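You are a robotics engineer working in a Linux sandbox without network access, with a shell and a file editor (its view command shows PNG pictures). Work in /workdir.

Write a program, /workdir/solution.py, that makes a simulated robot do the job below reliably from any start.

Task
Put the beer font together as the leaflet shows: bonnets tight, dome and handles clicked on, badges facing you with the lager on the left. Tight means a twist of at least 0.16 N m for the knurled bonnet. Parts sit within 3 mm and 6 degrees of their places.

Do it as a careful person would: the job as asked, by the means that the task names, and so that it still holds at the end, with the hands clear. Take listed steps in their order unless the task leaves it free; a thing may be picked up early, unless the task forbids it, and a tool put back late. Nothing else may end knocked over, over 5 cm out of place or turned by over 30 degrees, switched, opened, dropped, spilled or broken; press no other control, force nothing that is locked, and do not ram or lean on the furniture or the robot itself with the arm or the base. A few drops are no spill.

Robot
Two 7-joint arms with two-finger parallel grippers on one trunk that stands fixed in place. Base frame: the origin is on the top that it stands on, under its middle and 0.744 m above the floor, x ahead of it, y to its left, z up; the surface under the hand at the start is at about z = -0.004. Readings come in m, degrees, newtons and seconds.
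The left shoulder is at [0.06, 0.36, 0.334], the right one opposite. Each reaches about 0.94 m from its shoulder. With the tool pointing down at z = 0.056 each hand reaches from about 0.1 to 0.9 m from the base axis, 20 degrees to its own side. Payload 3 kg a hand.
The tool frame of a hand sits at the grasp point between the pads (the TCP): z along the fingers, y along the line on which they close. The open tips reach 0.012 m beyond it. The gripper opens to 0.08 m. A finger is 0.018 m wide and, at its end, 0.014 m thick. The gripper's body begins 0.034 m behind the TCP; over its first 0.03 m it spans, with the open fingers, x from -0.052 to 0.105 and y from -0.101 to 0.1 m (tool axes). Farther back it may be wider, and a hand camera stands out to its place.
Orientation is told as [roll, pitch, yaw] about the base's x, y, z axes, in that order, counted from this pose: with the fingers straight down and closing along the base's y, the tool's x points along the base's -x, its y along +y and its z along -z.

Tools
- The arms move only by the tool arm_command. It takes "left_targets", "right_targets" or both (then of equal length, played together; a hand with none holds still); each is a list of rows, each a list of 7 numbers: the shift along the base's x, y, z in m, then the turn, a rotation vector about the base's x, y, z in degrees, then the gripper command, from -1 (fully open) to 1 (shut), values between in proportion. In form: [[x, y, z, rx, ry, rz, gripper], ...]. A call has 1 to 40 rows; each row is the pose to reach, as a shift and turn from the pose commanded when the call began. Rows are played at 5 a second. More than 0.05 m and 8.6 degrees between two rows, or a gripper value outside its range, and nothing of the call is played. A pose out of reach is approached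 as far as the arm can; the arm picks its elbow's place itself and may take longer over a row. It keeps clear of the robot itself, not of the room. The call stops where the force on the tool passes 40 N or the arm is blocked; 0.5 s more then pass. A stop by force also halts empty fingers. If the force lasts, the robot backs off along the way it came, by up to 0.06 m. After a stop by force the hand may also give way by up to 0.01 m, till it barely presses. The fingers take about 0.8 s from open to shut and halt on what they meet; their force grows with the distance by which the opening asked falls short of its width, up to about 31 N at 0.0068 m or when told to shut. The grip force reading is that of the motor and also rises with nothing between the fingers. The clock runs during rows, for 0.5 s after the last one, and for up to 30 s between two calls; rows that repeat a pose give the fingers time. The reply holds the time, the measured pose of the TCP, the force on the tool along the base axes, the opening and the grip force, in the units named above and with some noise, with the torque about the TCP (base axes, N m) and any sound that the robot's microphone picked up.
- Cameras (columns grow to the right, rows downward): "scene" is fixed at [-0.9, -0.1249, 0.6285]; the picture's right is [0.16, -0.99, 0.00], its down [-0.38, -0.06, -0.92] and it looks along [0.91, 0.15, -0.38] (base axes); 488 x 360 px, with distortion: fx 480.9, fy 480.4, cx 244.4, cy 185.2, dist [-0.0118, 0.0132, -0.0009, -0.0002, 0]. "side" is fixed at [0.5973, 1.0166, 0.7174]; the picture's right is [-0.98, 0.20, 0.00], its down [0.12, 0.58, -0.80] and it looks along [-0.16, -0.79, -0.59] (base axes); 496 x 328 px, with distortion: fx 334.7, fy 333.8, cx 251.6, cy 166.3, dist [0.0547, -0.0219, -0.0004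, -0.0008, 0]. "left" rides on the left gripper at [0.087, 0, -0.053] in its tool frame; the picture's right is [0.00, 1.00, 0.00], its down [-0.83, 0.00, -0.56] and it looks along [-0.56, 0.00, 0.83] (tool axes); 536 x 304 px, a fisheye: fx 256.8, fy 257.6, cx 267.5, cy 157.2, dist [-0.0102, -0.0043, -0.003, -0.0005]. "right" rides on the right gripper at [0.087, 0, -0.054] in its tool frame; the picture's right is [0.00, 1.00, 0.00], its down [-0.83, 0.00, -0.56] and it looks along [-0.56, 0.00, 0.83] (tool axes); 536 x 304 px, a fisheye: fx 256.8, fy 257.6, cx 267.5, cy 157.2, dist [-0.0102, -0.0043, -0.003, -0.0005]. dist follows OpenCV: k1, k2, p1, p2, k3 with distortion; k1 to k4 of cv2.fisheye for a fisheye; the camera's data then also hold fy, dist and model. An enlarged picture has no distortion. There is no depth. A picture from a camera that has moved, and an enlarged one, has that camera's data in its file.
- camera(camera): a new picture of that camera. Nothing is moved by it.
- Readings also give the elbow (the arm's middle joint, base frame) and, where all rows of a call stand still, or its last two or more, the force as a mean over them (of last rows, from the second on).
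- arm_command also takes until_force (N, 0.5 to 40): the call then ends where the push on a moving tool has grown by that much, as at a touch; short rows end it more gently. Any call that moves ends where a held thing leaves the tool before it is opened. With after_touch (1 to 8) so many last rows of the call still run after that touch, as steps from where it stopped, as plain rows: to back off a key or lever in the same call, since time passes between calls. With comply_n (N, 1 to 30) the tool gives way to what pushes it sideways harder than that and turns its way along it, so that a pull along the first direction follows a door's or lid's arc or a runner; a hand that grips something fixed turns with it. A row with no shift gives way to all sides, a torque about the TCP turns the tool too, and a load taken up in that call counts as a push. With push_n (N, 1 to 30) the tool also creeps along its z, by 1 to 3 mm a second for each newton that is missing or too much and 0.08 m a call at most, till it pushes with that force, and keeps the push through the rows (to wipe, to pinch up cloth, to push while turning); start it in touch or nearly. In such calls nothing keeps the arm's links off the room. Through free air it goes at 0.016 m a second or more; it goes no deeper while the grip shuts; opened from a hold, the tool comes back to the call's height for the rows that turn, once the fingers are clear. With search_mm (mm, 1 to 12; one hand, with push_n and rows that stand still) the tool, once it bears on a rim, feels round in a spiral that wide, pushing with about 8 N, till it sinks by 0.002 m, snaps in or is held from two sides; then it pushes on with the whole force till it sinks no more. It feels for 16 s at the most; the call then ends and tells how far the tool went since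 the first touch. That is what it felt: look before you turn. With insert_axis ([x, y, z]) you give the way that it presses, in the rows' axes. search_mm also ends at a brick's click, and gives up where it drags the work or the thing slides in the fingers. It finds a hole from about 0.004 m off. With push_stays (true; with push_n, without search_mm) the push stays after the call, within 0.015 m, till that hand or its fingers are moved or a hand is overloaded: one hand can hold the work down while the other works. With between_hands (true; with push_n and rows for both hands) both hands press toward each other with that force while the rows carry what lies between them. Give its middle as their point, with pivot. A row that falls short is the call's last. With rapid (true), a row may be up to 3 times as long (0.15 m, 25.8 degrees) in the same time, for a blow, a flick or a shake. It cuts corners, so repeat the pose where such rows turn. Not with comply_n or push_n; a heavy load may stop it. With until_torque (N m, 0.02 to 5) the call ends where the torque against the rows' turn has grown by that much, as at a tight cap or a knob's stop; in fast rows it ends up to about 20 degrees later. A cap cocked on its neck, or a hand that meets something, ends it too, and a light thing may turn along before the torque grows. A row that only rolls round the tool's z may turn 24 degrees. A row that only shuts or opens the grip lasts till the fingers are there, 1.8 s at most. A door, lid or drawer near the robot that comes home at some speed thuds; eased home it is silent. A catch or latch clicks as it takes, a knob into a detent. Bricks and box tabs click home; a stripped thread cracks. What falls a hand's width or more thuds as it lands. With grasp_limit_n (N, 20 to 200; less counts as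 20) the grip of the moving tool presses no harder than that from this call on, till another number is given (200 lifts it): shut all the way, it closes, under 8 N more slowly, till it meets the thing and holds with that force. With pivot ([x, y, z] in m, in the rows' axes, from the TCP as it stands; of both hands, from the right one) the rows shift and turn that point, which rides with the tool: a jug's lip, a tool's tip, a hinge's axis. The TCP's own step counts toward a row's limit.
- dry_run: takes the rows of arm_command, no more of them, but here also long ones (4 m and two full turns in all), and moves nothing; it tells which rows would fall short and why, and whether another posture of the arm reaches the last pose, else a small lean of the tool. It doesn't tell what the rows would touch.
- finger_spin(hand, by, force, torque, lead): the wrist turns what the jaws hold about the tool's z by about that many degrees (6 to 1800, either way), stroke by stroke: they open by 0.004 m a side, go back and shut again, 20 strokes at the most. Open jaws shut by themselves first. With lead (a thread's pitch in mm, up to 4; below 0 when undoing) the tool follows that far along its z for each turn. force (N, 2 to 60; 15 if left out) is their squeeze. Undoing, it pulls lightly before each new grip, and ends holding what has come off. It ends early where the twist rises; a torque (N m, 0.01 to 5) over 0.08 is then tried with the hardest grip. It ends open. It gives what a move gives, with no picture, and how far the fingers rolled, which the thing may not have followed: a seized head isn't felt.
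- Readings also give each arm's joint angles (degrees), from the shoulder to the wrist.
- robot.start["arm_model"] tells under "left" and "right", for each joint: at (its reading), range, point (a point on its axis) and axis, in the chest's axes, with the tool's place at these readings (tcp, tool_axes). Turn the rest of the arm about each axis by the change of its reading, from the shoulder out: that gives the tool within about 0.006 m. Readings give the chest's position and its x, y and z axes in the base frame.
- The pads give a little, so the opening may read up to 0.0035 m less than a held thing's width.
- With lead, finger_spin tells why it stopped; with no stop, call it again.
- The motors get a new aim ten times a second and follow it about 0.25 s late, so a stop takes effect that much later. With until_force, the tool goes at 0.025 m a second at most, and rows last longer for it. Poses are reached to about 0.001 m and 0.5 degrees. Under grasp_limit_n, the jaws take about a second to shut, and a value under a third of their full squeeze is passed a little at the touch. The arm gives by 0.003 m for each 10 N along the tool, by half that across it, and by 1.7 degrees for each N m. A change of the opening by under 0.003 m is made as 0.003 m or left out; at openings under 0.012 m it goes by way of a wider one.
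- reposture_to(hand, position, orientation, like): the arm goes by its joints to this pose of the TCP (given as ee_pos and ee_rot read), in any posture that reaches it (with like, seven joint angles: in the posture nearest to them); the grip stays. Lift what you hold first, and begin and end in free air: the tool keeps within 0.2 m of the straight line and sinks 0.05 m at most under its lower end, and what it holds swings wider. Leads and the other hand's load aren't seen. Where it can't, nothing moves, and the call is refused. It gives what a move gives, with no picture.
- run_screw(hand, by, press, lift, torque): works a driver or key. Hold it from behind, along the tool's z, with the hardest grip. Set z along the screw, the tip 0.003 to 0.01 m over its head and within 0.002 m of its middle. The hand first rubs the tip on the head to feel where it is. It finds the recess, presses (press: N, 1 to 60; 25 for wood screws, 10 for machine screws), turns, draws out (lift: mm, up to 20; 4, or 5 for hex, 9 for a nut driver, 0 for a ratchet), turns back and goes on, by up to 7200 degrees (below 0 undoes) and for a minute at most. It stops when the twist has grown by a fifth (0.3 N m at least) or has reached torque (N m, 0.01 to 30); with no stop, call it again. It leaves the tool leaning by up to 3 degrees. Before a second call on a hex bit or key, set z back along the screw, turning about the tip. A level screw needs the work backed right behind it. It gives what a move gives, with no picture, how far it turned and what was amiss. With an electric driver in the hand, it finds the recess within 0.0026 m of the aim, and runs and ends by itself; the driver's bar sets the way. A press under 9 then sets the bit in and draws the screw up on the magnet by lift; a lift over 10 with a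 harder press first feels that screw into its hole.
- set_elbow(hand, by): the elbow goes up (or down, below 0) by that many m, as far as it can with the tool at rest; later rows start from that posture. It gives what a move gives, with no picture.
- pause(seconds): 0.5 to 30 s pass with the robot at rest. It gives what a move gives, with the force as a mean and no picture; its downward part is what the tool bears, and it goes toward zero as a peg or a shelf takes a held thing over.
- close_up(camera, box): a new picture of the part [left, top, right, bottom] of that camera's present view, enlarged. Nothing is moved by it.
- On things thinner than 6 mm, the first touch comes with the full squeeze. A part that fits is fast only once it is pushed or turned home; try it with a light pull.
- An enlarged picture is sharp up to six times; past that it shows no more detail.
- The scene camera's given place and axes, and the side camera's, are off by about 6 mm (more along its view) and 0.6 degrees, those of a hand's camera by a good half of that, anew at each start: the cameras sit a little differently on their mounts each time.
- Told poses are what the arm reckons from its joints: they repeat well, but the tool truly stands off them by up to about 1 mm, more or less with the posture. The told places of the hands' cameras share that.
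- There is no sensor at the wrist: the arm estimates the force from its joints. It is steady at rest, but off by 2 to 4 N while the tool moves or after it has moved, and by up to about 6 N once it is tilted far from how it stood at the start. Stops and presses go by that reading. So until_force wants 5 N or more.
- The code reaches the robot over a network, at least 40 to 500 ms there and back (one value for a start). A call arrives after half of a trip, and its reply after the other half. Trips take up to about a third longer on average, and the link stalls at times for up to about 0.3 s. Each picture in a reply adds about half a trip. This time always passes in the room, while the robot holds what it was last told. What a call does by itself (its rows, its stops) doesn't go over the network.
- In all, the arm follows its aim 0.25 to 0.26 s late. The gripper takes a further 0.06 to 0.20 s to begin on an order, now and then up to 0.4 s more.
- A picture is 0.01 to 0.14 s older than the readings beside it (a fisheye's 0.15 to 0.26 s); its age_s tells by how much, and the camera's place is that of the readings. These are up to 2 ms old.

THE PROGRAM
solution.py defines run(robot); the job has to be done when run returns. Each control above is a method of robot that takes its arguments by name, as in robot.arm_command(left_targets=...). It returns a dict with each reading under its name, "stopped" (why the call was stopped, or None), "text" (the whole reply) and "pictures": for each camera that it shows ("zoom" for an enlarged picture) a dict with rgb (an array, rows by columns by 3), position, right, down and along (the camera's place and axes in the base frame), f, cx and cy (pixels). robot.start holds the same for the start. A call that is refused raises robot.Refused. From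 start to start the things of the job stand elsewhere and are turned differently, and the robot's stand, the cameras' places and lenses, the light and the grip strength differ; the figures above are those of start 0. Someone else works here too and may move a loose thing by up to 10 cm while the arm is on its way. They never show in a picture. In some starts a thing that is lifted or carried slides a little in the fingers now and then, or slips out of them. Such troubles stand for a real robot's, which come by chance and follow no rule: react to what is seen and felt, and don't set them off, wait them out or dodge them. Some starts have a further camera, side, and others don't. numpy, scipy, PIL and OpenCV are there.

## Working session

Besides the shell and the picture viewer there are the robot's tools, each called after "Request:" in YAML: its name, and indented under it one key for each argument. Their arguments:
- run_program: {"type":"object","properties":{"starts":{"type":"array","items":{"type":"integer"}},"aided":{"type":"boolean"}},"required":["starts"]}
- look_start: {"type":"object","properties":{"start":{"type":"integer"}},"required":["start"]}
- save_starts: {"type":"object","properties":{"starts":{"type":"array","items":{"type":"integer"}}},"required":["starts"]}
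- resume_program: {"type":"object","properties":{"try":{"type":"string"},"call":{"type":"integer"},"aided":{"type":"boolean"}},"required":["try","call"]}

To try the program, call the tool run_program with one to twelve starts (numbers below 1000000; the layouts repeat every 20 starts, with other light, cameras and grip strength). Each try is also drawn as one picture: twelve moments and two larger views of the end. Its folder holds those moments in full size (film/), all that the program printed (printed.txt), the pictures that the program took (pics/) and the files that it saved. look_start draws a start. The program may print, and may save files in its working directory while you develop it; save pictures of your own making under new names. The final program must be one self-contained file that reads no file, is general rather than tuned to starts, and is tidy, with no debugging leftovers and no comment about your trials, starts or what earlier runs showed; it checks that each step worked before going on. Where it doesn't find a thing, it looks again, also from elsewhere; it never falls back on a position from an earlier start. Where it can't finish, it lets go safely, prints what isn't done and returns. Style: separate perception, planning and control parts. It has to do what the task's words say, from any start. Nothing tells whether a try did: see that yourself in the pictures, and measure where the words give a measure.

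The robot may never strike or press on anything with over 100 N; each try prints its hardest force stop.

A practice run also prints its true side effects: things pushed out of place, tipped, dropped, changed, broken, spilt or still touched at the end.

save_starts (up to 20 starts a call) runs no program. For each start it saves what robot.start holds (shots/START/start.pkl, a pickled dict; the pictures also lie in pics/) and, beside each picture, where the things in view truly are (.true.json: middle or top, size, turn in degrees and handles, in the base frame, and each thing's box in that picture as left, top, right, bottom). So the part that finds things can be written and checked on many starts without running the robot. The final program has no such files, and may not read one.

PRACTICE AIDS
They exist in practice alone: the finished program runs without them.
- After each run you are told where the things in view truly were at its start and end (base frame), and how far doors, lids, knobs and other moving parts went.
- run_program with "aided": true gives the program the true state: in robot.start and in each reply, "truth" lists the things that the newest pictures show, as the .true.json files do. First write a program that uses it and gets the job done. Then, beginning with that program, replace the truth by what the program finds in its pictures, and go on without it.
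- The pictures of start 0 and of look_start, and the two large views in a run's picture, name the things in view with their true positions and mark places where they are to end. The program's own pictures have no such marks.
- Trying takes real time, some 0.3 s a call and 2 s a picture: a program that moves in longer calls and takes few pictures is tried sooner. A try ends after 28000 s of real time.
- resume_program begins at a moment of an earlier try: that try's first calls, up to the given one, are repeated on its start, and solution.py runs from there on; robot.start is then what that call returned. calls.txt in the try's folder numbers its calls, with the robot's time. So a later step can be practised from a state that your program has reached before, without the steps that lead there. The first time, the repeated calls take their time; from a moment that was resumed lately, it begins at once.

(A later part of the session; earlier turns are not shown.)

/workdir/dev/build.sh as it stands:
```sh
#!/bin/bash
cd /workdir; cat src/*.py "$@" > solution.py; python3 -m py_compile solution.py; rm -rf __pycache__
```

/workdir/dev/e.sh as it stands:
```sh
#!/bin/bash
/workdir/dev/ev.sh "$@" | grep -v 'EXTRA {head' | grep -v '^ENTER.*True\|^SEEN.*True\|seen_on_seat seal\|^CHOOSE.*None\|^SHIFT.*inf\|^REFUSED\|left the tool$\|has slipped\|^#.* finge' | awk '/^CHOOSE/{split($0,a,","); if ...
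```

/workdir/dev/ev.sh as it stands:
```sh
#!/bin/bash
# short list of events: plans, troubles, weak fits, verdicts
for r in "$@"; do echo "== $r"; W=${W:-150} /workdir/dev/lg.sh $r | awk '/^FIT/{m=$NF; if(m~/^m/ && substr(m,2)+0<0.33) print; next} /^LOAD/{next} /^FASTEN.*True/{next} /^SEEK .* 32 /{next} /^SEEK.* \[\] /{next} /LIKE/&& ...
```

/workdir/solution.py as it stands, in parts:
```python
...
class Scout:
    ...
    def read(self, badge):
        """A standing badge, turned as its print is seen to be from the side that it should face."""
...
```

Request:
run_program:
  starts: [88,89,90,91,92,93,94,95]
  aided: true

```text
start 88: the program ran to its end; ended at 1117 s after 616 calls; force stops 0; side effects: none; picture: runs/043_start88/film.png
truly, at the start (base frame, m): steel drip tray middle [0.143, 0.115, 0.009], turned -13.0 degrees; black drip grid middle [0.214, -0.406, 0.007], turned -164.0 degrees; red seat seal middle [0.244, -0.087, 0.002], turned -150.0 degrees; white piston middle [0.527, -0.195, 0.021], turned 54.0 degrees; yellow lager badge middle [0.395, -0.289, 0.034], turned -84.0 degrees; red seat seal middle [0.116, -0.065, 0.002], turned -79.0 degrees; white piston middle [0.584, -0.353, 0.021], turned 52.0 degrees; green cider badge middle [0.405, -0.382, 0.034], turned -84.0 degrees; knurled bonnet middle [0.282, 0.113, 0.005], turned 166.0 degrees; black tap handle middle [0.507, -0.145, 0.008], turned 105.0 degrees; knurled bonnet middle [0.426, 0.201, 0.005], turned -112.0 degrees; black tap handle middle [0.54, -0.246, 0.008], turned 22.0 degrees; copper dome cap middle [0.316, 0.273, 0.011], turned 99.0 degrees; font leaflet middle [0.591, 0.333, 0.125], turned -84.0 degrees
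truly, at the end (base frame, m): steel drip tray middle [0.322, -0.073, 0.014], turned 96.0 degrees; black drip grid middle [0.321, -0.073, 0.028], turned 96.0 degrees; red seat seal middle [0.345, -0.011, 0.176], turned 1.0 degrees; white piston middle [0.357, -0.126, 0.203], turned -15.0 degrees; yellow lager badge middle [0.414, -0.004, 0.222], turned -84.0 degrees; red seat seal middle [0.357, -0.127, 0.176], turned -148.0 degrees; white piston middle [0.344, -0.011, 0.203], turned -54.0 degrees; green cider badge middle [0.427, -0.119, 0.222], turned -84.0 degrees; knurled bonnet middle [0.344, -0.011, 0.194], turned -76.0 degrees; black tap handle middle [0.357, -0.126, 0.243], turned -7.0 degrees; knurled bonnet middle [0.356, -0.127, 0.194], turned 147.0 degrees; black tap handle middle [0.344, -0.011, 0.243], turned 161.0 degrees; copper dome cap middle [0.42, -0.062, 0.223], turned -155.0 degrees
drip tray: done
drip grid: done
left seal: done
left piston: done
left bonnet: done
right seal: the seal is not where it was
right seal: the left arm finds no way
right seal: done
right piston: done
right bonnet: done
dome: done
lager badge: done
cider badge: done
left handle: done
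right handle: done
The font is put together.

start 89: the program ran to its end; ended at 998 s after 551 calls; force stops 0; side effects: none; picture: runs/043_start89/film.png
truly, at the start (base frame, m): steel drip tray middle [0.086, 0.193, 0.006], turned -3.0 degrees; black drip grid middle [0.111, -0.199, 0.004], turned 139.0 degrees; white piston middle [0.517, -0.125, 0.018], turned 33.0 degrees; yellow lager badge middle [0.356, -0.247, 0.031], turned -86.0 degrees; red seat seal middle [0.179, 0.02, -0.001], turned 49.0 degrees; white piston middle [0.329, -0.527, 0.018], turned -123.0 degrees; green cider badge middle [0.363, -0.341, 0.031], turned -86.0 degrees; knurled bonnet middle [0.521, 0.076, 0.002], turned 95.0 degrees; black tap handle middle [0.494, -0.197, 0.006], turned -81.0 degrees; knurled bonnet middle [0.397, 0.176, 0.002], turned -92.0 degrees; black tap handle middle [0.423, -0.261, 0.038], turned -86.0 degrees; copper dome cap middle [0.295, 0.166, 0.008], turned -128.0 degrees; font leaflet middle [0.565, 0.367, 0.118], turned -87.0 degrees; pillar candle middle [0.937, -0.053, 0.171], turned 94.0 degrees
truly, at the end (base frame, m): steel drip tray middle [0.292, -0.028, 0.012], turned -86.0 degrees; black drip grid middle [0.291, -0.028, 0.026], turned -86.0 degrees; white piston middle [0.316, 0.032, 0.202], turned 4.0 degrees; yellow lager badge middle [0.385, 0.037, 0.22], turned -86.0 degrees; white piston middle [0.323, -0.084, 0.201], turned -50.0 degrees; green cider badge middle [0.394, -0.08, 0.22], turned -86.0 degrees; knurled bonnet middle [0.324, -0.084, 0.192], turned -110.0 degrees; black tap handle middle [0.323, -0.084, 0.242], turned -154.0 degrees; knurled bonnet middle [0.315, 0.032, 0.192], turned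 -128.0 degrees; black tap handle middle [0.316, 0.032, 0.243], turned 10.0 degrees; copper dome cap middle [0.39, -0.021, 0.221], turned -54.0 degrees
drip tray: done
drip grid: done
left seal: done
left piston: done
left bonnet: done
right seal: done
right piston: done
right bonnet: done
dome: done
lager badge: done
cider badge: done
left handle: done
right handle: done
The font is put together.

start 90: the program ran to its end; ended at 1313 s after 718 calls; force stops 0; side effects: none; picture: runs/043_start90/film.png
truly, at the start (base frame, m): steel drip tray middle [0.099, 0.172, 0.01], turned -13.0 degrees; black drip grid middle [0.218, -0.286, 0.008], turned -90.0 degrees; red seat seal middle [0.321, 0.148, 0.003], turned -73.0 degrees; white piston middle [0.577, -0.146, 0.024], turned 44.0 degrees; yellow lager badge middle [0.371, -0.199, 0.039], turned -87.0 degrees; red seat seal middle [0.235, 0.016, 0.003], turned -92.0 degrees; white piston middle [0.345, -0.036, 0.012], turned -5.0 degrees; green cider badge middle [0.377, -0.304, 0.039], turned -87.0 degrees; knurled bonnet middle [0.479, 0.156, 0.006], turned 179.0 degrees; black tap handle middle [0.382, -0.089, 0.016], turned 133.0 degrees; knurled bonnet middle [0.404, 0.264, 0.006], turned -17.0 degrees; black tap handle middle [0.46, -0.111, 0.01], turned -104.0 degrees; copper dome cap middle [0.237, 0.375, 0.013], turned 12.0 degrees; font leaflet middle [0.609, 0.307, 0.125], turned -86.0 degrees
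truly, at the end (base frame, m): steel drip tray middle [0.308, 0.016, 0.017], turned 93.0 degrees; black drip grid middle [0.307, 0.017, 0.033], turned 93.0 degrees; red seat seal middle [0.344, -0.048, 0.199], turned 38.0 degrees; white piston middle [0.337, 0.083, 0.23], turned 156.0 degrees; yellow lager badge middle [0.416, 0.086, 0.251], turned -87.0 degrees; red seat seal middle [0.337, 0.082, 0.199], turned -139.0 degrees; white piston middle [0.344, -0.048, 0.23], turned 12.0 degrees; green cider badge middle [0.423, -0.044, 0.251], turned -87.0 degrees; knurled bonnet middle [0.344, -0.048, 0.219], turned 143.0 degrees; black tap handle middle [0.344, -0.048, 0.275], turned -129.0 degrees; knurled bonnet middle [0.337, 0.082, 0.219], turned -5.0 degrees; black tap handle middle [0.338, 0.083, 0.276], turned -150.0 degrees; copper dome cap middle [0.42, 0.022, 0.252], turned 95.0 degrees
drip tray: stopped (right hand): the held thing left the tool; the commanded pose is now the measured one
drip tray: done
drip grid: done
left seal: done
left piston: done
left bonnet: done
right seal: done
right piston: done
right bonnet: done
dome: done
lager badge: done
cider badge: done
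left handle: done
right handle: stopped in row 5 (right hand): the held thing left the tool; the commanded pose is now the measured one
right handle: done
The font is put together.

start 91: the program ran to its end; ended at 1351 s after 646 calls; force stops 0; side effects: none; picture: runs/043_start91/film.png
truly, at the start (base frame, m): steel drip tray middle [0.322, 0.383, 0.006], turned 15.0 degrees; black drip grid middle [0.122, 0.023, 0.004], turned -89.0 degrees; red seat seal middle [0.238, 0.218, -0.002], turned -157.0 degrees; white piston middle [0.237, -0.044, 0.018], turned -176.0 degrees; yellow lager badge middle [0.345, -0.121, 0.032], turned -96.0 degrees; red seat seal middle [0.553, 0.021, -0.002], turned 151.0 degrees; white piston middle [0.228, -0.218, 0.018], turned 27.0 degrees; green cider badge middle [0.336, -0.218, 0.032], turned -96.0 degrees; knurled bonnet middle [0.463, 0.284, 0.001], turned 175.0 degrees; black tap handle middle [0.483, -0.161, 0.005], turned 54.0 degrees; knurled bonnet middle [0.461, 0.42, 0.001], turned 83.0 degrees; black tap handle middle [0.453, -0.206, 0.005], turned 146.0 degrees; copper dome cap middle [0.371, 0.535, 0.008], turned 153.0 degrees; font leaflet middle [0.623, 0.357, 0.12], turned -98.0 degrees
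truly, at the end (base frame, m): steel drip tray middle [0.318, 0.103, 0.012], turned -96.0 degrees; black drip grid middle [0.318, 0.103, 0.026], turned 84.0 degrees; red seat seal middle [0.353, 0.162, 0.181], turned -157.0 degrees; white piston middle [0.353, 0.162, 0.21], turned -164.0 degrees; yellow lager badge middle [0.426, 0.154, 0.23], turned -96.0 degrees; red seat seal middle [0.34, 0.041, 0.181], turned 33.0 degrees; white piston middle [0.341, 0.041, 0.21], turned 127.0 degrees; green cider badge middle [0.414, 0.033, 0.23], turned -95.0 degrees; knurled bonnet middle [0.341, 0.041, 0.2], turned 86.0 degrees; black tap handle middle [0.353, 0.162, 0.252], turned -162.0 degrees; knurled bonnet middle [0.353, 0.162, 0.2], turned 51.0 degrees; black tap handle middle [0.341, 0.041, 0.252], turned -155.0 degrees; copper dome cap middle [0.42, 0.094, 0.231], turned 177.0 degrees
drip tray: done
drip grid: done
left seal: done
left piston: done
left bonnet: done
right seal: done
right piston: done
right bonnet: done
dome: done
lager badge: done
cider badge: done
left handle: the fingers meet something
left handle: stopped in row 4 (right hand): the held thing left the tool; the commanded pose is now the measured one
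left handle: stopped in row 4 (right hand): the held thing left the tool; the commanded pose is now the measured one
left handle: done
right handle: the handle lies otherwise than it seemed
right handle: stopped in row 4 (right hand): the held thing left the tool; the commanded pose is now the measured one
right handle: done
The font is put together.

start 92: the program ran to its end; ended at 1326 s after 609 calls; force stops 0; side effects: none; picture: runs/043_start92/film.png
truly, at the start (base frame, m): steel drip tray middle [0.215, 0.345, 0.005], turned 111.0 degrees; black drip grid middle [0.136, -0.182, 0.003], turned -75.0 degrees; red seat seal middle [0.35, 0.235, -0.003], turned 35.0 degrees; white piston middle [0.24, -0.322, 0.019], turned -102.0 degrees; yellow lager badge middle [0.302, -0.206, 0.035], turned -94.0 degrees; red seat seal middle [0.324, 0.19, -0.003], turned 62.0 degrees; white piston middle [0.579, -0.129, 0.019], turned 27.0 degrees; green cider badge middle [0.295, -0.315, 0.035], turned -94.0 degrees; knurled bonnet middle [0.403, 0.2, 0.0], turned 125.0 degrees; black tap handle middle [0.492, -0.11, 0.005], turned -165.0 degrees; knurled bonnet middle [0.413, 0.283, 0.0], turned 27.0 degrees; black tap handle middle [0.461, -0.27, 0.005], turned -106.0 degrees; copper dome cap middle [0.139, 0.053, 0.007], turned -138.0 degrees; font leaflet middle [0.583, 0.352, 0.115], turned -89.0 degrees
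truly, at the end (base frame, m): steel drip tray middle [0.265, 0.012, 0.012], turned -94.0 degrees; black drip grid middle [0.264, 0.012, 0.028], turned 87.0 degrees; red seat seal middle [0.301, 0.078, 0.199], turned 84.0 degrees; white piston middle [0.292, -0.057, 0.231], turned 154.0 degrees; yellow lager badge middle [0.382, 0.072, 0.252], turned -94.0 degrees; red seat seal middle [0.293, -0.057, 0.199], turned 179.0 degrees; white piston middle [0.301, 0.077, 0.231], turned 54.0 degrees; green cider badge middle [0.374, -0.062, 0.252], turned -94.0 degrees; knurled bonnet middle [0.293, -0.057, 0.22], turned -103.0 degrees; black tap handle middle [0.292, -0.057, 0.277], turned 38.0 degrees; knurled bonnet middle [0.301, 0.077, 0.22], turned 78.0 degrees; black tap handle middle [0.301, 0.077, 0.277], turned 152.0 degrees; copper dome cap middle [0.378, 0.005, 0.253], turned 108.0 degrees
drip tray: done
drip grid: done
left seal: done
left piston: done
left bonnet: done
right seal: done
right piston: done
right bonnet: done
dome: done
lager badge: done
cider badge: done
left handle: done
right handle: done
The font is put together.

start 93: the program ran to its end; ended at 1460 s after 642 calls; force stops 0; side effects: none; picture: runs/043_start93/film.png
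truly, at the start (base frame, m): steel drip tray middle [0.218, 0.549, 0.002], turned 53.0 degrees; black drip grid middle [0.161, -0.026, 0.0], turned 116.0 degrees; red seat seal middle [0.153, 0.163, -0.005], turned 39.0 degrees; white piston middle [0.263, -0.112, 0.015], turned 108.0 degrees; yellow lager badge middle [0.349, -0.046, 0.029], turned -84.0 degrees; red seat seal middle [0.224, 0.339, -0.005], turned -134.0 degrees; white piston middle [0.519, -0.157, 0.015], turned -158.0 degrees; green cider badge middle [0.36, -0.144, 0.029], turned -84.0 degrees; knurled bonnet middle [0.462, 0.22, -0.002], turned 35.0 degrees; black tap handle middle [0.42, 0.061, 0.002], turned 99.0 degrees; knurled bonnet middle [0.289, 0.364, -0.002], turned 151.0 degrees; black tap handle middle [0.515, -0.072, 0.002], turned -162.0 degrees; copper dome cap middle [0.379, 0.46, 0.004], turned -65.0 degrees; font leaflet middle [0.551, 0.513, 0.116], turned -84.0 degrees; pillar candle middle [0.923, 0.17, 0.163], turned 96.0 degrees; pillar candle middle [0.937, 0.041, 0.153], turned 96.0 degrees
truly, at the end (base frame, m): steel drip tray middle [0.275, 0.167, 0.008], turned -84.0 degrees; black drip grid middle [0.275, 0.167, 0.023], turned -84.0 degrees; red seat seal middle [0.297, 0.232, 0.178], turned -123.0 degrees; white piston middle [0.31, 0.11, 0.207], turned 93.0 degrees; yellow lager badge middle [0.37, 0.239, 0.227], turned -84.0 degrees; red seat seal middle [0.31, 0.11, 0.178], turned 139.0 degrees; white piston middle [0.298, 0.232, 0.207], turned -80.0 degrees; green cider badge middle [0.384, 0.119, 0.227], turned -84.0 degrees; knurled bonnet middle [0.311, 0.11, 0.197], turned 109.0 degrees; black tap handle middle [0.31, 0.11, 0.25], turned 28.0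 degrees; knurled bonnet middle [0.297, 0.232, 0.197], turned -166.0 degrees; black tap handle middle [0.298, 0.232, 0.25], turned -37.0 degrees; copper dome cap middle [0.378, 0.179, 0.228], turned -114.0 degrees
drip tray: the tray is not where it was
drip tray: done
drip grid: done
left seal: done
left piston: done
left bonnet: done
right seal: done
right piston: done
right bonnet: done
dome: done
lager badge: done
cider badge: done
left handle: done
right handle: done
The font is put together.

start 94: the program ran to its end; ended at 1384 s after 649 calls; force stops 0; side effects: none; picture: runs/043_start94/film.png
truly, at the start (base frame, m): steel drip tray middle [0.248, 0.365, 0.01], turned 5.0 degrees; black drip grid middle [0.128, 0.063, 0.008], turned 93.0 degrees; red seat seal middle [0.37, 0.242, 0.003], turned 19.0 degrees; white piston middle [0.451, -0.195, 0.022], turned -136.0 degrees; yellow lager badge middle [0.273, -0.126, 0.036], turned -95.0 degrees; red seat seal middle [0.451, 0.414, 0.003], turned 131.0 degrees; white piston middle [0.104, -0.165, 0.022], turned -93.0 degrees; green cider badge middle [0.265, -0.222, 0.036], turned -95.0 degrees; knurled bonnet middle [0.501, 0.148, 0.006], turned 161.0 degrees; black tap handle middle [0.395, -0.099, 0.01], turned 13.0 degrees; knurled bonnet middle [0.374, 0.332, 0.006], turned 97.0 degrees; black tap handle middle [0.381, -0.174, 0.015], turned 51.0 degrees; copper dome cap middle [0.172, 0.266, 0.012], turned 89.0 degrees; font leaflet middle [0.594, 0.415, 0.122], turned -94.0 degrees; pillar candle middle [0.867, -0.156, 0.162], turned 85.0 degrees; pillar candle middle [0.855, -0.285, 0.155], turned 85.0 degrees
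truly, at the end (base frame, m): steel drip tray middle [0.244, 0.1, 0.016], turned -95.0 degrees; black drip grid middle [0.244, 0.099, 0.03], turned -95.0 degrees; red seat seal middle [0.267, 0.037, 0.181], turned -107.0 degrees; white piston middle [0.277, 0.156, 0.21], turned -106.0 degrees; yellow lager badge middle [0.349, 0.149, 0.229], turned -95.0 degrees; red seat seal middle [0.277, 0.156, 0.181], turned 73.0 degrees; white piston middle [0.267, 0.037, 0.209], turned 55.0 degrees; green cider badge middle [0.339, 0.031, 0.229], turned -95.0 degrees; knurled bonnet middle [0.267, 0.038, 0.2], turned 75.0 degrees; black tap handle middle [0.267, 0.037, 0.251], turned -148.0 degrees; knurled bonnet middle [0.277, 0.156, 0.2], turned -88.0 degrees; black tap handle middle [0.278, 0.156, 0.251], turned -50.0 degrees; copper dome cap middle [0.344, 0.091, 0.23], turned 153.0 degrees
drip tray: done
drip grid: done
left seal: done
left piston: done
left bonnet: done
right seal: done
right piston: done
right bonnet: done
dome: done
lager badge: done
cider badge: done
left handle: the handle is not where it was
left handle: done
right handle: done
The font is put together.

start 95: the program ran to its end; ended at 1258 s after 602 calls; force stops 1, the hardest at 40 N; side effects: none; picture: runs/043_start95/film.png
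truly, at the start (base frame, m): steel drip tray middle [0.159, 0.022, 0.004], turned -116.0 degrees; black drip grid middle [0.203, -0.218, 0.002], turned 83.0 degrees; red seat seal middle [0.144, -0.11, -0.003], turned -164.0 degrees; white piston middle [0.373, -0.153, 0.016], turned 80.0 degrees; yellow lager badge middle [0.375, -0.246, 0.03], turned -86.0 degrees; red seat seal middle [0.113, 0.163, -0.003], turned -171.0 degrees; white piston middle [0.595, -0.22, 0.016], turned -1.0 degrees; green cider badge middle [0.381, -0.34, 0.03], turned -86.0 degrees; knurled bonnet middle [0.582, 0.07, 0.0], turned 1.0 degrees; black tap handle middle [0.531, -0.13, 0.004], turned -39.0 degrees; knurled bonnet middle [0.323, 0.27, 0.0], turned 59.0 degrees; black tap handle middle [0.545, -0.272, 0.004], turned -23.0 degrees; copper dome cap middle [0.229, 0.263, 0.006], turned 5.0 degrees; font leaflet middle [0.599, 0.318, 0.117], turned -89.0 degrees
truly, at the end (base frame, m): steel drip tray middle [0.313, -0.026, 0.01], turned 94.0 degrees; black drip grid middle [0.312, -0.026, 0.024], turned -86.0 degrees; red seat seal middle [0.337, 0.033, 0.172], turned -135.0 degrees; white piston middle [0.344, -0.083, 0.2], turned 144.0 degrees; yellow lager badge middle [0.407, 0.038, 0.218], turned -87.0 degrees; red seat seal middle [0.344, -0.083, 0.172], turned -48.0 degrees; white piston middle [0.337, 0.033, 0.2], turned 122.0 degrees; green cider badge middle [0.414, -0.078, 0.218], turned -86.0 degrees; knurled bonnet middle [0.344, -0.083, 0.19], turned -117.0 degrees; black tap handle middle [0.344, -0.083, 0.24], turned -178.0 degrees; knurled bonnet middle [0.337, 0.034, 0.19], turned 171.0 degrees; black tap handle middle [0.337, 0.033, 0.24], turned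 104.0 degrees; copper dome cap middle [0.411, -0.02, 0.219], turned 39.0 degrees
drip tray: the tray is not where it was
drip tray: done
drip grid: done
left seal: done
left piston: done
left bonnet: done
right seal: done
right piston: done
right bonnet: done
dome: done
lager badge: done
cider badge: done
left handle: done
right handle: done
The font is put together.
```

```bash
cd /workdir; for s in 88 91 93 94 95; do echo "== $s"; dev/e.sh 043_start$s | cut -c1-200; done
```

```text
== 88
== 043_start88
#150 r 3x[0,0,0] push_n=8 search_mm=4 insert_axis=[0,0,-1] [317.7,-75.5,38.1] F [0.1,5.2,-1] w 13.8 31.0  STOP row 3 (right hand): it sank and
FIT26 inspect seal g0.16>0.43 m0.01
 seal is not where it was
SEEK seal 8 [(0.78,[44,-119,5],1.0)]
 left arm finds no way
SEEN right seal (False,[0.19,0.48,5.98],T[-0. -0.8 -2.3])
MEND seal left 0.0 0.73
READ True
== 91
== 043_start91
#140 r 3x[0,0,0] push_n=8 search_mm=4 insert_axis=[0,0,-1] [315.3,102.9,36.3] F [-0.1,1.5,2.3] w 14.9 32.1  STOP row 3 (right hand): it sank and
READ True
SHIFT handle 9.79 (right,(5.53),[0.53,-0.03,0.01])
SHIFT handle 11.46 (right,(5.53),[0.53,-0.09,0.01])
CHOOSE @459 left handle (right,tilt,-70,5.53,0.46,0.04)
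 fingers meet something
SHIFT handle 11.56 (right,(5.53),[0.58,-0.04,0.01])
SHIFT handle 9.94 (right,(5.89),[0.52,-0.06,0.01])
CHOOSE @473 left handle (right,tilt,90,5.9,0.21,0.048)
#484 r 4x[-2.1,1.2,34.9] [494.9,-166,46.1] F [-0.3,1,0.3] w 0.0 23.5  STOP row 4 (right hand): the held thing left the tool; the commanded pose is
SETBACK stopped in row 4 (right hand): the held thing left the tool; the commanded pose is now the measured one
SEEK handle 8 [(0.61,[480,-164,6],0.05)]
SHIFT handle 11.51 (right,(5.53),[0.58,-0.04,0.01])
SHIFT handle 9.31 (right,(5.2),[0.53,-0.03,0.01])
CHOOSE @498 left handle (right,tilt,90,5.2,0.19,0.04)
#509 r 4x[-0.3,-0,35] [493.7,-164.8,47] F [-0.3,1.8,0.9] w 0.0 25.1  STOP row 4 (right hand): the held thing left the tool; the commanded pose i
SETBACK stopped in row 4 (right hand): the held thing left the tool; the commanded pose is now the measured one
SEEK handle 8 [(0.55,[499,-166,6],0.05)]
SHIFT handle 11.00 (right,(5.53),[0.58,-0.06,0.01])
CHOOSE @555 right handle (right,tilt,110,5.53,1.39,0.04)
FIT64 inspect handle g-0.04>0.22 m0.23
 handle lies otherwise than it seemed
CHOOSE @563 right handle (right,tilt,75,2.6,1.42,0.032)
#574 r 4x[1.3,3.5,34.8] [462.4,-230,45.3] F [-0.8,1.2,-0.9] w 0.0 24.5  STOP row 4 (right hand): the held thing left the tool; the commanded pose is
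SETBACK stopped in row 4 (right hand): the held thing left the tool; the commanded pose is now the measured one
SEEK handle 8 [(0.39,[453,-220,6],0.06)]
SHIFT handle 9.89 (right,(5.25),[0.52,-0.09,0.01])
CHOOSE @588 right handle (right,tilt,90,5.25,0.93,0.04)
== 93
== 043_start93
FIT1 inspect tray g-0.01>0.17 m0.16
 tray is not where it was
SEEK tray 8 [(0.53,[272,553,-1],1.0)]
SHIFT bonnet 7.37 (left,0,[0.16,-0.03,-0.01])
SHIFT bonnet 8.44 (left,3.75,[0.55,0.03,-0.01])
FASTEN left bonnet False
SEEN left bonnet (False,[0.11,0.14,3.23],T[-0.9 0.1 0.9])
MEND bonnet right 0.0 1.14
SEEN left bonnet (False,[0.36,-0.02,2.93],T[-1.1 0.2 1.2])
SHIFT seal 10.10 (left,0,[0.16,0.,-0.01])
CHOOSE @302 right seal (left,tilt,-10,1.88,5.34,0.029)
SHIFT bonnet 8.58 (left,3.75,[0.55,0.03,-0.01])
CHOOSE @374 right bonnet (left,tilt,-20,3.75,1.66,0.048)
FASTEN right bonnet False
SEEN right bonnet (False,[0.01,0.33,3.52],T[1.1 -0.3 0.])
MEND bonnet right 0.0 1.13
SEEN right bonnet (False,[-0.74,0.45,2.52],T[1.3 0. 1.4])
#458 l 3x[0,0,0] push_n=10 search_mm=4 insert_axis=[0,0,-1] [378.8,178,236.3] F [-0.1,-1.6,3] w 50.2 27.0  STOP row 3 (left hand): it sank a
READ True
SHIFT handle 12.31 (right,(5.33),[0.52,0.06,0.])
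CHOOSE @575 right handle (right,tilt,110,5.33,3.02,0.035)
== 94
== 043_start94
SHIFT tray 5.65 (right,(0.85),[0.52,0.03,-0.])
SHIFT grid 4.89 (right,(0.0),[0.52,0.03,-0.])
FIT16 seen_on_seat grid g0.13>0.27 m0.27
FASTEN right bonnet False
SEEN right bonnet (False,[0.01,0.02,3.59],T[-0.6 1.1 0.9])
MEND bonnet left 0.0 1.31
SEEN right bonnet (False,[-0.16,0.27,4.25],T[-0.6 0.9 0.])
SHIFT dome 8.86 (right,3.75,[0.13,0.18,-0.])
CHOOSE @441 dome (right,tilt,-20,3.75,2.73,0.064)
READ True
FIT65 inspect handle g0.00>0.36 m-0.04
 handle is not where it was
SEEK handle 8 [(0.61,[387,-226,13],-0.08)]
CHOOSE @608 right handle (right,tilt,-60,2.75,1.57,0.031)
== 95
== 043_start95
FIT1 inspect tray g0.00>0.17 m0.15
 tray is not where it was
SEEK tray 8 [(0.4,[151,122,4],1.0)]
FIT11 seen_on_seat grid g0.20>0.25 m0.25
#343 r 18x[0,0,-28.6] uf=29 [347.3,-82.6,215.1] F [1.9,-0.9,1.3] w 10.8 23.0  STOP row 18 (right hand): the force on the tool passed its limit at 
CHOOSE @351 right bonnet (right,tilt,-10,1.88,2.57,0.046)
FASTEN right bonnet False
SEEN right bonnet (False,[-0.16,-0.08,3.39],T[0.1 -0.1 0.8])
MEND bonnet right 0.0 1.09
SEEN right bonnet (False,[0.37,-0.41,3.05],T[-1.1 -0. 1.4])
#470 l 3x[0,0,0] push_n=10 search_mm=4 insert_axis=[0,0,-1] [405.5,36.4,237.1] F [4,-0.5,6.6] w 7.4 22.8  EXTRA {the left tool went since the
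SEEN lager badge (False,[-0.42,3.75,2.08],T[0.5 -1.6 -1.6])
MEND lager badge left 0.0 0.03
READ True
#512 l 3x[0,0,0] push_n=10 search_mm=4 insert_axis=[0,0,-1] [412.6,-79.6,237.3] F [2.5,2.9,0.5] w 7.4 22.8  STOP row 3 (left hand): it sank and 
READ True
```

```bash
cd /workdir && awk 'length>100{print FILENAME":"FNR": "$0}' src/*.py | sed 's/^src\///'; dev/build.sh; python3 -m pyflakes solution.py 2>&1 | head; python3 - <<'EOF'
import ast,re,collections
s=open('/workdir/solution.py').read();t=ast.parse(s)
names=set()
for n in ast.walk(t):
    if isinstance(n,(ast.FunctionDef,ast.ClassDef)): names.add(n.name)
    if isinstance(n,ast.Name) and isinstance(n.ctx,ast.Store) and n.id.isupper(): names.add(n.id)
print([n for n in names if len(re.findall(r'\b'+n+r'\b',s))<2])
print(sorted([(n.end_lineno-n.lineno,n.name) for n in ast.walk(t) if isinstance(n,ast.FunctionDef)])[-6:])
EOF
```

```text
c_parts.py:79:     slots = [[(-32, y, 3.5), (32, y, 3.5)] for y in np.outer((1, -1), 16.1 + 9.53 * np.arange(7)).flat]
c_parts.py:134:                  lattice((0, -12, 12), (0, -12, 12), [20]), 3, [upright(), lying(26, 14), upturned(28)]),
c_parts.py:193:     return [Lathe([(70, 18), (90, 24), (101, 34), (101, 152), (80, 168), (80, 215)], pose=shift(foot))
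e_fit.py:32:         sides = np.round(np.arctan2(outward @ across, outward @ thing.pose[:3, 1]) * 2 / math.pi) % 4
e_fit.py:128:     offset = fit(pads.at(shift(offset) @ pads.pose), views, freedom(3), (1, 0.5)).origin - pads.origin
f_find.py:84:     axis = thing.pose[:3, 0] * thing.pose[2, 0] if is_badge(thing) and is_lying(thing) else thing.axis
f_find.py:93:                        if unit(badge.origin - view.eye) @ badge.pose[:3, 0] > 0.3), np.zeros((2, 3)))
f_find.py:113:         rings = [Lathe([(radius, face)], [(radius, face)], outlined=False) for radius in (HOLE, BORE)]
f_find.py:349:         """Leaves the tall fixed things, and the edges of the flat ones, out of views of the table."""
h_space.py:62:         return np.where(gaps > least, weight / np.maximum(gaps, least) - weight / self.AMPLE, np.inf)
h_space.py:88:         for leans, good_enough in [((0,), 0), ((35, -35, 75, -75), 0.3), (None, 1.2)][:2 + thorough]:
h_space.py:131:         """The gaps to keep close by these postures: a little less than they have, if that is little."""
h_space.py:218:                 cell = (*np.round(tool[:3, 3] / 0.03), *np.round(2 * tool[:3, 1]), round(gap / 0.01))
i_plan.py:104:     for tilt, way, along in lattice((0, 15, -15, 30, -30, 45), (90, -90), either_way(0, 20, 45, 60)):
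i_plan.py:146:         endwise = shift(0, 0, top * size * MM / 2) @ turn("x", 90) @ from_above(floor, 0, yaw, aside)
i_plan.py:472:                                      place._replace(pose=shift(rise * UP) @ place.pose), thorough)[0]
n_scout.py:82:             arms = sorted(self.rig.arms, key=lambda arm: 0.3 * arm.parked - place[1] * SIDES[arm.side])
o_fitter.py:50:         """Looks closely at a plan's part. Returns how well it is seen, and the part as it is seen."""
python3.13: No module named pyflakes
['at_height', 'heading']
[(23, 'find_leaflet'), (23, 'seek'), (27, 'sweep'), (27, 'way_out'), (31, 'find_in_hand'), (45, 'route')]
```

```bash
cd /workdir && cat src/c_parts.py src/h_space.py; grep -n "def at_height" -B2 -A8 src/*.py
```

```text
# The font stands on the origin of its drawing. Its taps point along -x, and +y is on the left.
SIDES = {"left": 1, "right": -1}
PLATE_TOP, RACK_TOP, COLUMN_TOP, SLOT_TOP, TAP_TOP = 6.2, 9.5, 234.0, 222.0, 211.7
TRAY_X, TAP_X, TAP_Y = -105.0, -75.0, 62.0
LEAFLET_LEAN = 30


def walls(x, y, thickness, height, pose=None, outlined=False):
    """Four walls whose outer faces lie so far from their middle."""
    return [Block(xs, ys, (1, height), pose=pose, outlined=outlined) for side in (1, -1)
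            for xs, ys in (((side * (x - thickness), side * x), (-y, y)),
                           ((-x, x), (side * (y - thickness), side * y)))]


def frame_shape(outlined):
    """The low frame on the font's plate in which the tray sits."""
    return walls(49, 94, 3, 11, shift(TRAY_X, 0, 0), outlined)


def tap_shape(pose=None):
    return Lathe([(5.5, 138), (8.4, 180), (14, 180), (14, 201.4), (12, 201.4), (12, TAP_TOP)],
                 [(12, TAP_TOP), (9.9, TAP_TOP), (14, 201.4)], pose)


def font_shape():
    solids = [Block((-165, 45), (-110, 110), (0.3, 4.5)),
              Block((-162, 42), (-107, 107), (4.5, PLATE_TOP), outlined=False),
              *frame_shape(False),
              Lathe([(36, 5), (36, 10), (25, 18), (25, COLUMN_TOP)],
                    [(25, COLUMN_TOP), (21.9, COLUMN_TOP)]),
              Lathe([(17, -100), (19, -98), (19, 98), (17, 100)],
                    pose=shift(0, 0, 190) @ turn("x", 90))]
    for side in SIDES.values():
        solids += [Block((-7.6, 7.6), (side * 32.4, side * 91.6), (205, SLOT_TOP)),
                   tap_shape(shift(TAP_X, side * TAP_Y, 0)),
                   Lathe([(8, TAP_X), (8, 0)], pose=shift(0, side * TAP_Y, 190) @ turn("y", 90))]
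        solids += [Lathe([(3.5, 5), (3.5, 6.4)], [(3.5, 6.4)], shift(x, side * 95, 0), False)
                   for x in (-35, 30)]
    return solids


def rack_shape():
    solids = [Block((-60, 60), (-115, 115), (0, RACK_TOP), rim=True)]
    solids += [Block((-42, -28), (y - 29, y + 29), (RACK_TOP, 22), outlined=False)
               for y in (-50, 50)]
    solids += [Lathe([(r, RACK_TOP), (r, 17)], [(r, 17), (r - 3.7, 17)], shift(35, y, 0))
               for r, y in ((15.8, 85), (15.8, 30), (13.2, -30), (13.2, -85))]
    return solids


def on_leaflet(ys, zs):
    """Points of the leaflet's leaning face, given from the middle of the dark plan on it."""
    return apply(turn("y", LEAFLET_LEAN) @ shift(-0.3, -135, 45), lattice([0], ys, zs))


def leaflet_shape():
    plan = on_leaflet((-34.5, 34.5), (-34, 34))
    return [Block((0, 185), (-202, 202), (0, 1)),
            Block((0, 2), (-202, 202), (0, 293), pose=turn("y", LEAFLET_LEAN)),
            Block((148, 185), (-190, 190), (1, 248), outlined=False),
            Lines(plan[[(0, 1), (1, 3), (3, 2), (2, 0)], :])]


def beyond_shape():
    """The higher table behind the font's own, and the things on it."""
    return [Block((348, 900), (-900, 900), (0, 135)), Block((420, 900), (-900, 900), (135, 270))]


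def tray_shape():
    corners = np.array([(45.3, 90.5), (-45.3, 90.5), (-45.3, -90.5), (45.3, -90.5)])
    rims = [[(*a, z), (*b, z)] for a, b in zip(corners, np.roll(corners, 1, 0)) for z in (0, 22.7)]
    ledges = [[(-42, y, 16), (42, y, 16)] for y in (-81.1, 81.1)]
    return [Block((-45, 45), (-90, 90), (0, 2), outlined=False), *walls(45, 90, 2.7, 22.5),
            Lines(rims + ledges)]


def grid_shape():
    slots = [[(-32, y, 3.5), (32, y, 3.5)] for y in np.outer((1, -1), 16.1 + 9.53 * np.arange(7)).flat]
    return [Block((-41, 41), (-86, 86), (0, 3.5)), Lathe([(8, 3.5), (8, 19.6)], [(8, 19.6)]),
            Lines(slots)]


def seal_shape(width=15.4):
    """A seal, which fingers can squeeze to a smaller width along y."""
    return [Lathe([(7.7, 0), (7.7, 9)], [(7.7, 9), (3.8, 9)], np.diag([1, width / 15.4, 1, 1]))]


class Kind:
    """What is known of a kind of thing.

    Its colour is a range each of redness, yellowness and brightness, and shows at the probes.
    It is sought in steps of grain. Each rest is a way to lie on a level top, with the turn about
    the vertical after which it looks the same; the usual rests come first. With hollow, the middle
    of its top shows dark.
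    """

    def __init__(self, solids, colour, probes, grain, rests, usual=1, hollow=False):
        self.solids, self.colour, self.probes = solids, colour, np.array(probes, float)
        self.grain, self.rests, self.usual, self.hollow = grain * MM, rests, usual, hollow


def upright(period=0):
    return np.eye(4), period


def lying(radius, middle, tilt=90):
    return shift(0, 0, radius) @ turn("y", tilt) @ shift(0, 0, -middle), 180


def upturned(height, period=0):
    return shift(0, 0, height) @ turn("y", 180), period


BLACK = ((-0.2, 0.2), (-0.25, 0.25), (0, 0.62))
DARK = ((-0.5, 1.0), (-0.5, 1.0), (0, 0.42))
WHITE = ((-0.15, 0.11), (-0.14, 0.19), (0.68, 9))
STEEL = ((-0.2, 0.15), (-0.2, 0.29), (0.38, 9))
RED = ((0.55, 9), (-0.7, 9), (0.3, 9))
COPPER = ((0.28, 1.1), (-0.05, 9), (0.4, 9))
YELLOW = ((0, 0.75), (0.5, 9), (0.65, 9))
GREEN = ((-9, -0.1), (0.04, 9), (0.25, 9))
HOLE, BORE = 6.7, 12.4
BADGE = [Block((-4, 4), (-25.9, 25.9), (0, 57.8), rim=True)]

# Things are sought in this order, so that the plainer ones keep their places from the others.
KINDS = {
    "plate": Kind([Block((-105, 105), (-110, 110), (0.3, 4.5))], BLACK,
                  lattice((0, -80, 80), (0, -80, 80), [5]), 8, [upright(90)]),
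    "grid": Kind(grid_shape(), BLACK, lattice((0, -36, 36), (0, -80, 80), [3]), 6, [upright(180)]),
    "tray": Kind(tray_shape(), STEEL, lattice((0, -25, 25), (0, -65, 65), [8]), 6, [upright(180)]),
    "dome": Kind([Lathe([(20.5, 0), (20.5, 8.3), (26, 8.3), (26, 19.2), (20, 23), (11, 26.5),
                         (0, 28)], [(26, 19.2)])], COPPER,
                 lattice((0, -12, 12), (0, -12, 12), [20]), 3, [upright(), lying(26, 14), upturned(28)]),
    "lager badge": Kind(BADGE, YELLOW, lattice([0], (0, -20, 20), (32, 50)), 3,
                        [upright(180), lying(4, 29)]),
    "cider badge": Kind(BADGE, GREEN, lattice([0], (0, -20, 20), (32, 50)), 3,
                        [upright(180), lying(4, 29)]),
    "seal": Kind(seal_shape(), RED, lattice((4, -4), (4, -4), [9]), 1.6,
                 [upright(), lying(7.7, 4.5)]),
    "bonnet": Kind([Lathe([(17, 0), (17, 14.7)], [(17, 14.7), (HOLE, 14.7), (BORE, 0)])], STEEL,
                   lattice((-8.5, 8.5), (-8.5, 8.5), [13]), 2.2,
                   [upright(), lying(17, 7.4), upturned(14.7)], hollow=True),
    "piston": Kind([Lathe([(8, 0), (8, 15), (6, 15), (6, 48), (5.3, 50)], [(5.3, 50), (8, 15)])],
                   WHITE, lattice([0], [0], (25, 5, 14, 36, 46)), 2.6,
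                   [upright(), lying(7.4, 25, 93.5), upturned(50)], 2),
    "handle": Kind([Lathe([(10.45, 0), (10.45, 18), (12.7, 65.4), (7.8, 71.8)], [(7.8, 71.8)])],
                   BLACK, lattice([0], [0], (36, 6, 20, 52, 65)), 2.8,
                   [upright(), lying(12.4, 36, 87), upturned(72)], 2),
}

# The hand is drawn in the tool frame.
HAND_BODY = [Block((-23, 23), (-101, 101), (-65, -34)), Block((-32, 32), (-101, 101), (-105, -65)),
             Block((-24, 24), (-90, 90), (-145, -105)), Block((-54, -23), (-18, 18), (-92, -50)),
             Block((32, 72), (-8, 8), (-112, -75)), Block((72, 112), (-16, 16), (-98, -64)),
             Block((72, 105), (-16, 16), (-64, -48))]
PAD_MIDDLE, PAD_HALF, PAD_GIVE = 3.2, 8.8, 2.4


def finger_shape(opening):
    half = opening / MM / 2
    return [Block((-x, x), (side * (half + inner), side * (half + outer)), zs)
            for side in (1, -1)
            for x, inner, outer, zs in ((PAD_HALF, 0, 14, (-5.6, 12)), (10, 6, 20, (-16, -5.6)),
                                        (10.5, 11, 27, (-34, -16)))]


def pad_edges(opening, side):
    """The edges of a finger's pad that the hand's own camera sees."""
    ends = np.array([[(8.8, 9.1, -5), (8.8, 9.1, 8.5)], [(8.8, 0, -5.4), (8.8, 9, -5.4)],
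                     [(8.8, 0, 9.9), (8.8, 8, 9.9)], [(-8, 8.1, -5.4), (8, 8.1, -5.4)],
                     [(-8.8, 0, -5.4), (-8.8, 7, -5.4)]]) + [0, opening / MM / 2, 0]
    return Lines(ends * [1, side, 1])


FEET = np.array([(60, 360, 0), (60, -360, 0)])


def stand_shape():
    """The fixed parts of the robot, in the base frame: its mast and the feet of its arms."""
    solids = [Lathe([(58, -12), (58, 60), (45, 60), (45, 95)], pose=shift(-15, 0, 0)),
              Block((-140, 62), (-32, 32), (88, 120)),
              Lathe([(27, 0), (27, 900)], pose=shift(-24, 0, 100) @ turn("y", -11))]
    for foot in map(shift, FEET):
        solids += [Block((-150, 97), (-93, 93), (-12, 1), pose=foot),
                   Block((-155, -20), (-92, 92), (0, 75), pose=foot),
                   Lathe([(82, 0), (74, 50), (60, 140), (58, 215)], pose=foot)]
    return solids


def berth_shape():
    """The room around the feet of the arms that the robot keeps its hands out of."""
    return [Lathe([(70, 18), (90, 24), (101, 34), (101, 152), (80, 168), (80, 215)], pose=shift(foot))
            for foot in FEET]


class Balls:
    """An obstacle made of balls."""

    def __init__(self, middles, radii):
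        self.middles, self.radii = middles, radii

    def corners(self):
        return np.vstack([self.middles - self.radii[:, None], self.middles + self.radii[:, None]])

    def distance(self, points):
        return (cdist(points, self.middles) - self.radii).min(1)


def finger_points(opening, spacing):
    return Thing("fingers", finger_shape(opening), np.eye(4)).surface(spacing)


def body_points(spacing):
    return Thing("hand", HAND_BODY, np.eye(4)).surface(spacing)


class Space:
    """What one arm must keep clear of, with its fingers so far open and perhaps with a load."""

    AMPLE = 0.04
    FROM_ITSELF = 0.012

    def __init__(self, kinematics, obstacles, table, opening, load=None):
        self.kinematics, self.table = kinematics, table
        self.obstacles = [(o, o.corners().min(0), o.corners().max(0)) for o in obstacles]
        self.pieces = [np.vstack([finger_points(opening, 0.015), body_points(0.03)]),
                       *([load.surface(0.03)] if load else [])]
        self.hand = np.vstack(self.pieces)

    def gap(self, points, radii=0.0, table=True):
        """The least gap of each row of balls to the obstacles and the table, up to AMPLE."""
        radii = np.broadcast_to(radii, points.shape[1])
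        gaps = np.minimum((points[..., 2] - radii).min(1) - self.table, self.AMPLE)
        if not table:
            gaps[gaps > 0.0005] = self.AMPLE
        reach = radii.max() + self.AMPLE
        lows, highs = points.min(1) - reach, points.max(1) + reach
        for obstacle, low, high in self.obstacles:
            rows = np.flatnonzero(((lows < high) & (highs > low)).all(1))
            near = points[rows]
            row, column = np.nonzero(((near > low - reach) & (near < high + reach)).all(2))
            if len(row):
                depth = obstacle.distance(near[row, column]) - radii[column]
                np.minimum.at(gaps, rows[row], depth)
        return gaps

    def tool_gap(self, poses):
        return self.gap(carried(poses, self.hand))

    def tightness(self, ways, points, least, weight, table=True):
        """Grows as points of the tool come near obstacles on each way; inf under the least gap."""
        gaps = np.full(len(ways), self.AMPLE)
        for poses in ways.swapaxes(0, 1):
            rows = np.flatnonzero(gaps > least)
            gaps[rows] = np.minimum(gaps[rows], self.gap(carried(poses[rows], points), 0, table))
        return np.where(gaps > least, weight / np.maximum(gaps, least) - weight / self.AMPLE, np.inf)

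    def arm_gap(self, postures):
        kinematics = self.kinematics
        frames = kinematics.frames(postures)
        balls, radii, link = kinematics.balls(frames), kinematics.radii, kinematics.ball_link
        gaps = self.gap(balls[:, link >= 2], radii[link >= 2] + 0.004)
        outer = np.concatenate([balls[:, link >= 4], carried(frames[:, -1], self.hand)], 1)
        room = np.concatenate([radii[link >= 4], np.zeros(len(self.hand))]) + self.FROM_ITSELF
        for index in np.flatnonzero(link < 2):
            apart = length(outer - balls[:, index, None]) - room - radii[index]
            gaps = np.minimum(gaps, apart.min(1))
        return gaps

    def all_gaps(self, postures):
        """The gaps of the arm, the hand and any load, in a row each."""
        tools = self.kinematics.tool(postures)
        return np.array([self.arm_gap(postures),
                         *(self.gap(carried(tools, piece)) for piece in self.pieces)])

    def reach(self, ways, thorough=False):
        """The best first posture for each way of tool poses, and its cost (inf if there is none).

        Postures are sought from the usual ones and, to be thorough, from wild guesses as well.
        """
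        best, costs = np.zeros((len(ways), 7)), np.full(len(ways), np.inf)
        for leans, good_enough in [((0,), 0), ((35, -35, 75, -75), 0.3), (None, 1.2)][:2 + thorough]:
            rows = np.flatnonzero(costs > good_enough)
            if not len(rows):
                break
            angles = leans or CHANCE.uniform(-140, 140, np.clip(4000 // len(rows), 8, 80))
            seeds = np.vstack([self.kinematics.seeds(ways[rows, 0], lean) for lean in angles])
            if leans is None:
                seeds += CHANCE.normal(0, (15, 40, 15, 15, 70, 30, 70), seeds.shape)
            rows = np.tile(rows, len(angles))
            for row, posture, cost in zip(rows, *self.follow(ways[rows], seeds)):
                if cost < costs[row]:
                    best[row], costs[row] = posture, cost
        return best, costs

    def follow(self, ways, seeds):
        """For each way, the first posture near its seed and the worst awkwardness from there on."""
        postures, costs = np.array([seeds] * ways.shape[1]), np.zeros(len(ways))
        for index, poses in enumerate(ways.swapaxes(0, 1)):
            rows = np.flatnonzero(np.isfinite(costs))
            before = postures[max(index - 1, 0), rows]
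            found, good = self.kinematics.solve(poses[rows], before, 10 if index else 30)
            if index:
                good &= np.abs(found - before).max(1) < 28
            postures[index, rows], costs[rows[~good]] = found, np.inf
            if good.any():
                costs[rows[good]] = np.maximum(costs[rows[good]], self.awkwardness(found[good]))
        return postures[0], costs

    def awkwardness(self, postures):
        """Grows near obstacles and the joints' ends, and with an odd elbow or a straight wrist."""
        gap = self.arm_gap(postures)
        elbow = self.kinematics.frames(postures)[:, 3, 2, 3]
        cost = (1.5 * (1 - gap / self.AMPLE) ** 2
                + np.clip(1 - self.kinematics.slack(postures) / 12, 0, 1) ** 2
                + 3 * np.maximum(0.55 - elbow, 0) + (postures[:, 2] / 150) ** 2
                + np.clip((np.abs(postures[:, 2]) - 75) / 30, 0, 1) ** 2
                + np.clip((postures[:, 0] - 110) / 35, 0, 2) ** 2
                + np.clip((57 - postures[:, 3]) / 30, 0, 2) ** 2
                + np.clip((postures[:, 3] - 140) / 35, 0, 1) ** 2
                + np.clip((20 - postures[:, 5]) / 35, 0, 2) ** 2)
        return np.where(gap > 0, cost, np.inf)

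    def least_gaps(self, postures):
        """The gaps to keep close by these postures: a little less than they have, if that is little."""
        gaps = self.all_gaps(postures)
        return np.minimum(gaps - np.clip(np.abs(gaps) / 2, 0.0005, 0.002), 0.008)

    def passable(self, start, goal, clear):
        """Whether the joints can move straight between two postures, through clear ones only."""
        postures = np.linspace(start, goal, int(length((goal - start) * JOINT_LEVERS) / 0.8) + 3)
        track = self.kinematics.tool(postures)[:, :3, 3]
        return (track[:, 2].min() > track[[0, -1], 2].min() - 0.035
                and length(track - np.linspace(track[0], track[-1], len(track))).max() < 0.16
                and clear(postures[1::6]).all() and clear(postures).all())

    def route(self, start, goal, avoid=()):
        """Postures that lead from start to goal in straight moves of the joints, or None.

        The gaps that it keeps grow from either end.
        """
        kinematics = self.kinematics
        ends = np.array([start, goal])
        end_points, end_gaps = kinematics.tool(ends)[:, :3, 3], self.least_gaps(ends)[:, None]

        def clear(postures):
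            growth = 0.12 * cdist(kinematics.tool(postures)[:, :3, 3], end_points)
            return (self.all_gaps(postures) > np.minimum((end_gaps + growth).min(2), 0.025)).all(0)

        def passable(a, b):
            return (all(np.abs(np.concatenate([a, b]) - move).max() > 3 for move in avoid)
                    and self.passable(a, b, clear))

        if passable(start, goal):
            return [goal]
        nodes, known = ends, {(0, 1): False}
        for spread in (0, 12, 25, 40):
            extra = self.raised(np.linspace(start, goal, 5))
            if spread:
                extra = np.vstack([nodes, extra])
                extra = extra[CHANCE.integers(len(extra), size=90)]
                extra = np.clip(extra + CHANCE.normal(0, spread, extra.shape), *kinematics.limits)
            nodes = np.vstack([nodes, extra[clear(extra)]])
            weights = cdist(nodes * JOINT_LEVERS, nodes * JOINT_LEVERS) + 8
            for _ in range(150):
                for (i, j), good in known.items():
                    if not good:
                        weights[i, j] = weights[j, i] = np.inf
                before = dijkstra(weights, indices=1, return_predecessors=True)[1]
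                if before[0] < 0:
                    break
                chain = [0]
                while chain[-1] != 1:
                    chain.append(before[chain[-1]])
                for pair in zip(chain, chain[1:]):
                    if pair not in known:
                        known[pair] = passable(*nodes[list(pair)])
                    if not known[pair]:
                        break
                else:
                    return list(nodes[chain[1:]])
        return None

    def detour(self, start, goal):
        """A route that threads its way out of one narrow place and into another, or None."""
        way_in = self.way_out(goal)
        way_out = way_in and self.way_out(start)
        between = way_out and self.route(way_out[-1], way_in[-1])
        return between and way_out[1:] + between + way_in[-2::-1]

    def way_out(self, start):
        """Postures that lead from the start into the open air ahead of the robot, or None.

        It gropes in small steps from the places that it has reached, those that have got farthest
        and are least tried first.
        """
        least = self.least_gaps(start[None])

        def clear(postures):
            return (self.all_gaps(postures) > least).all(0)

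        paths, priority = {(): [start]}, {(): -0.5}
        for _ in range(600):
            cells = (sorted(priority, key=priority.get, reverse=True)[:8] * 64)[:64]
            origins = np.array([paths[cell][-1] for cell in cells])
            steps = CHANCE.normal(0, 0.7, origins.shape) * CHANCE.uniform(0.3, 1, (64, 1))
            ends = np.clip(origins + steps / JOINT_LEVERS, *self.kinematics.limits)
            tools, gaps = self.kinematics.tool(ends), self.all_gaps(ends)
            free = (gaps > least).all(0) & clear((origins + ends) / 2)
            for origin, end, tool, gap, good in zip(cells, ends, tools, gaps.min(0), free):
                priority[origin] -= 0.004
                cell = (*np.round(tool[:3, 3] / 0.03), *np.round(2 * tool[:3, 1]), round(gap / 0.01))
                if good and cell not in paths:
                    short = max(0.15 - tool[0, 3], 0) + max(self.table + 0.34 - tool[2, 3], 0)
                    paths[cell], priority[cell] = paths[origin] + [end], 4 * gap - short
                    if not short and gap > 0.03:
                        return self.straightened(paths[cell], clear)
        return None

    def straightened(self, path, clear):
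        """A path without those postures that straight moves can leave out."""
        kept = [0]
        while kept[-1] < len(path) - 1:
            onward = range(min(kept[-1] + 12, len(path) - 1), kept[-1] + 1, -1)
            kept.append(next((index for index in onward
                              if self.passable(path[kept[-1]], path[index], clear)), kept[-1] + 1))
        return [path[index] for index in kept]

    def raised(self, postures):
        """The postures, and others like them with the tool higher or farther from the shoulder."""
        kinematics, found = self.kinematics, [postures[1:-1]]
        tools = kinematics.tool(postures)
        outward = unit((tools[:, :3, 3] - kinematics.shoulder) * [1, 1, 0])
        for rise, out in ((0.06, 0), (0.14, 0), (0.25, 0), (0.36, 0), (0.05, 0.08), (0.3, 0.1),
                          (0.05, -0.08), (0.3, -0.08)):
            poses = tools.copy()
            poses[:, :3, 3] += outward * out
            poses[:, 2, 3] = np.minimum(poses[:, 2, 3] + rise, 0.5)
            solutions, good = kinematics.solve(poses, postures)
            found.append(solutions[good])
        return np.vstack(found)

src/d_view.py-47-        return np.concatenate([flat, np.ones_like(flat[..., :1])], -1) @ self.pose[:3, :3].T
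src/d_view.py-48-
src/d_view.py:49:    def at_height(self, pixels, height):
src/d_view.py-50-        rays = self.rays(pixels)
src/d_view.py-51-        return self.eye + rays * ((height - self.eye[2]) / np.minimum(rays[..., 2:], -1e-3))
src/d_view.py-52-
src/d_view.py-53-    def contains(self, pixels, border=3):
src/d_view.py-54-        size = np.array(self.rgb.shape[1::-1])
src/d_view.py-55-        return ((pixels >= border) & (pixels <= size - 1 - border)).all(-1)
src/d_view.py-56-
src/d_view.py-57-    def shows(self, middle, radius):
```

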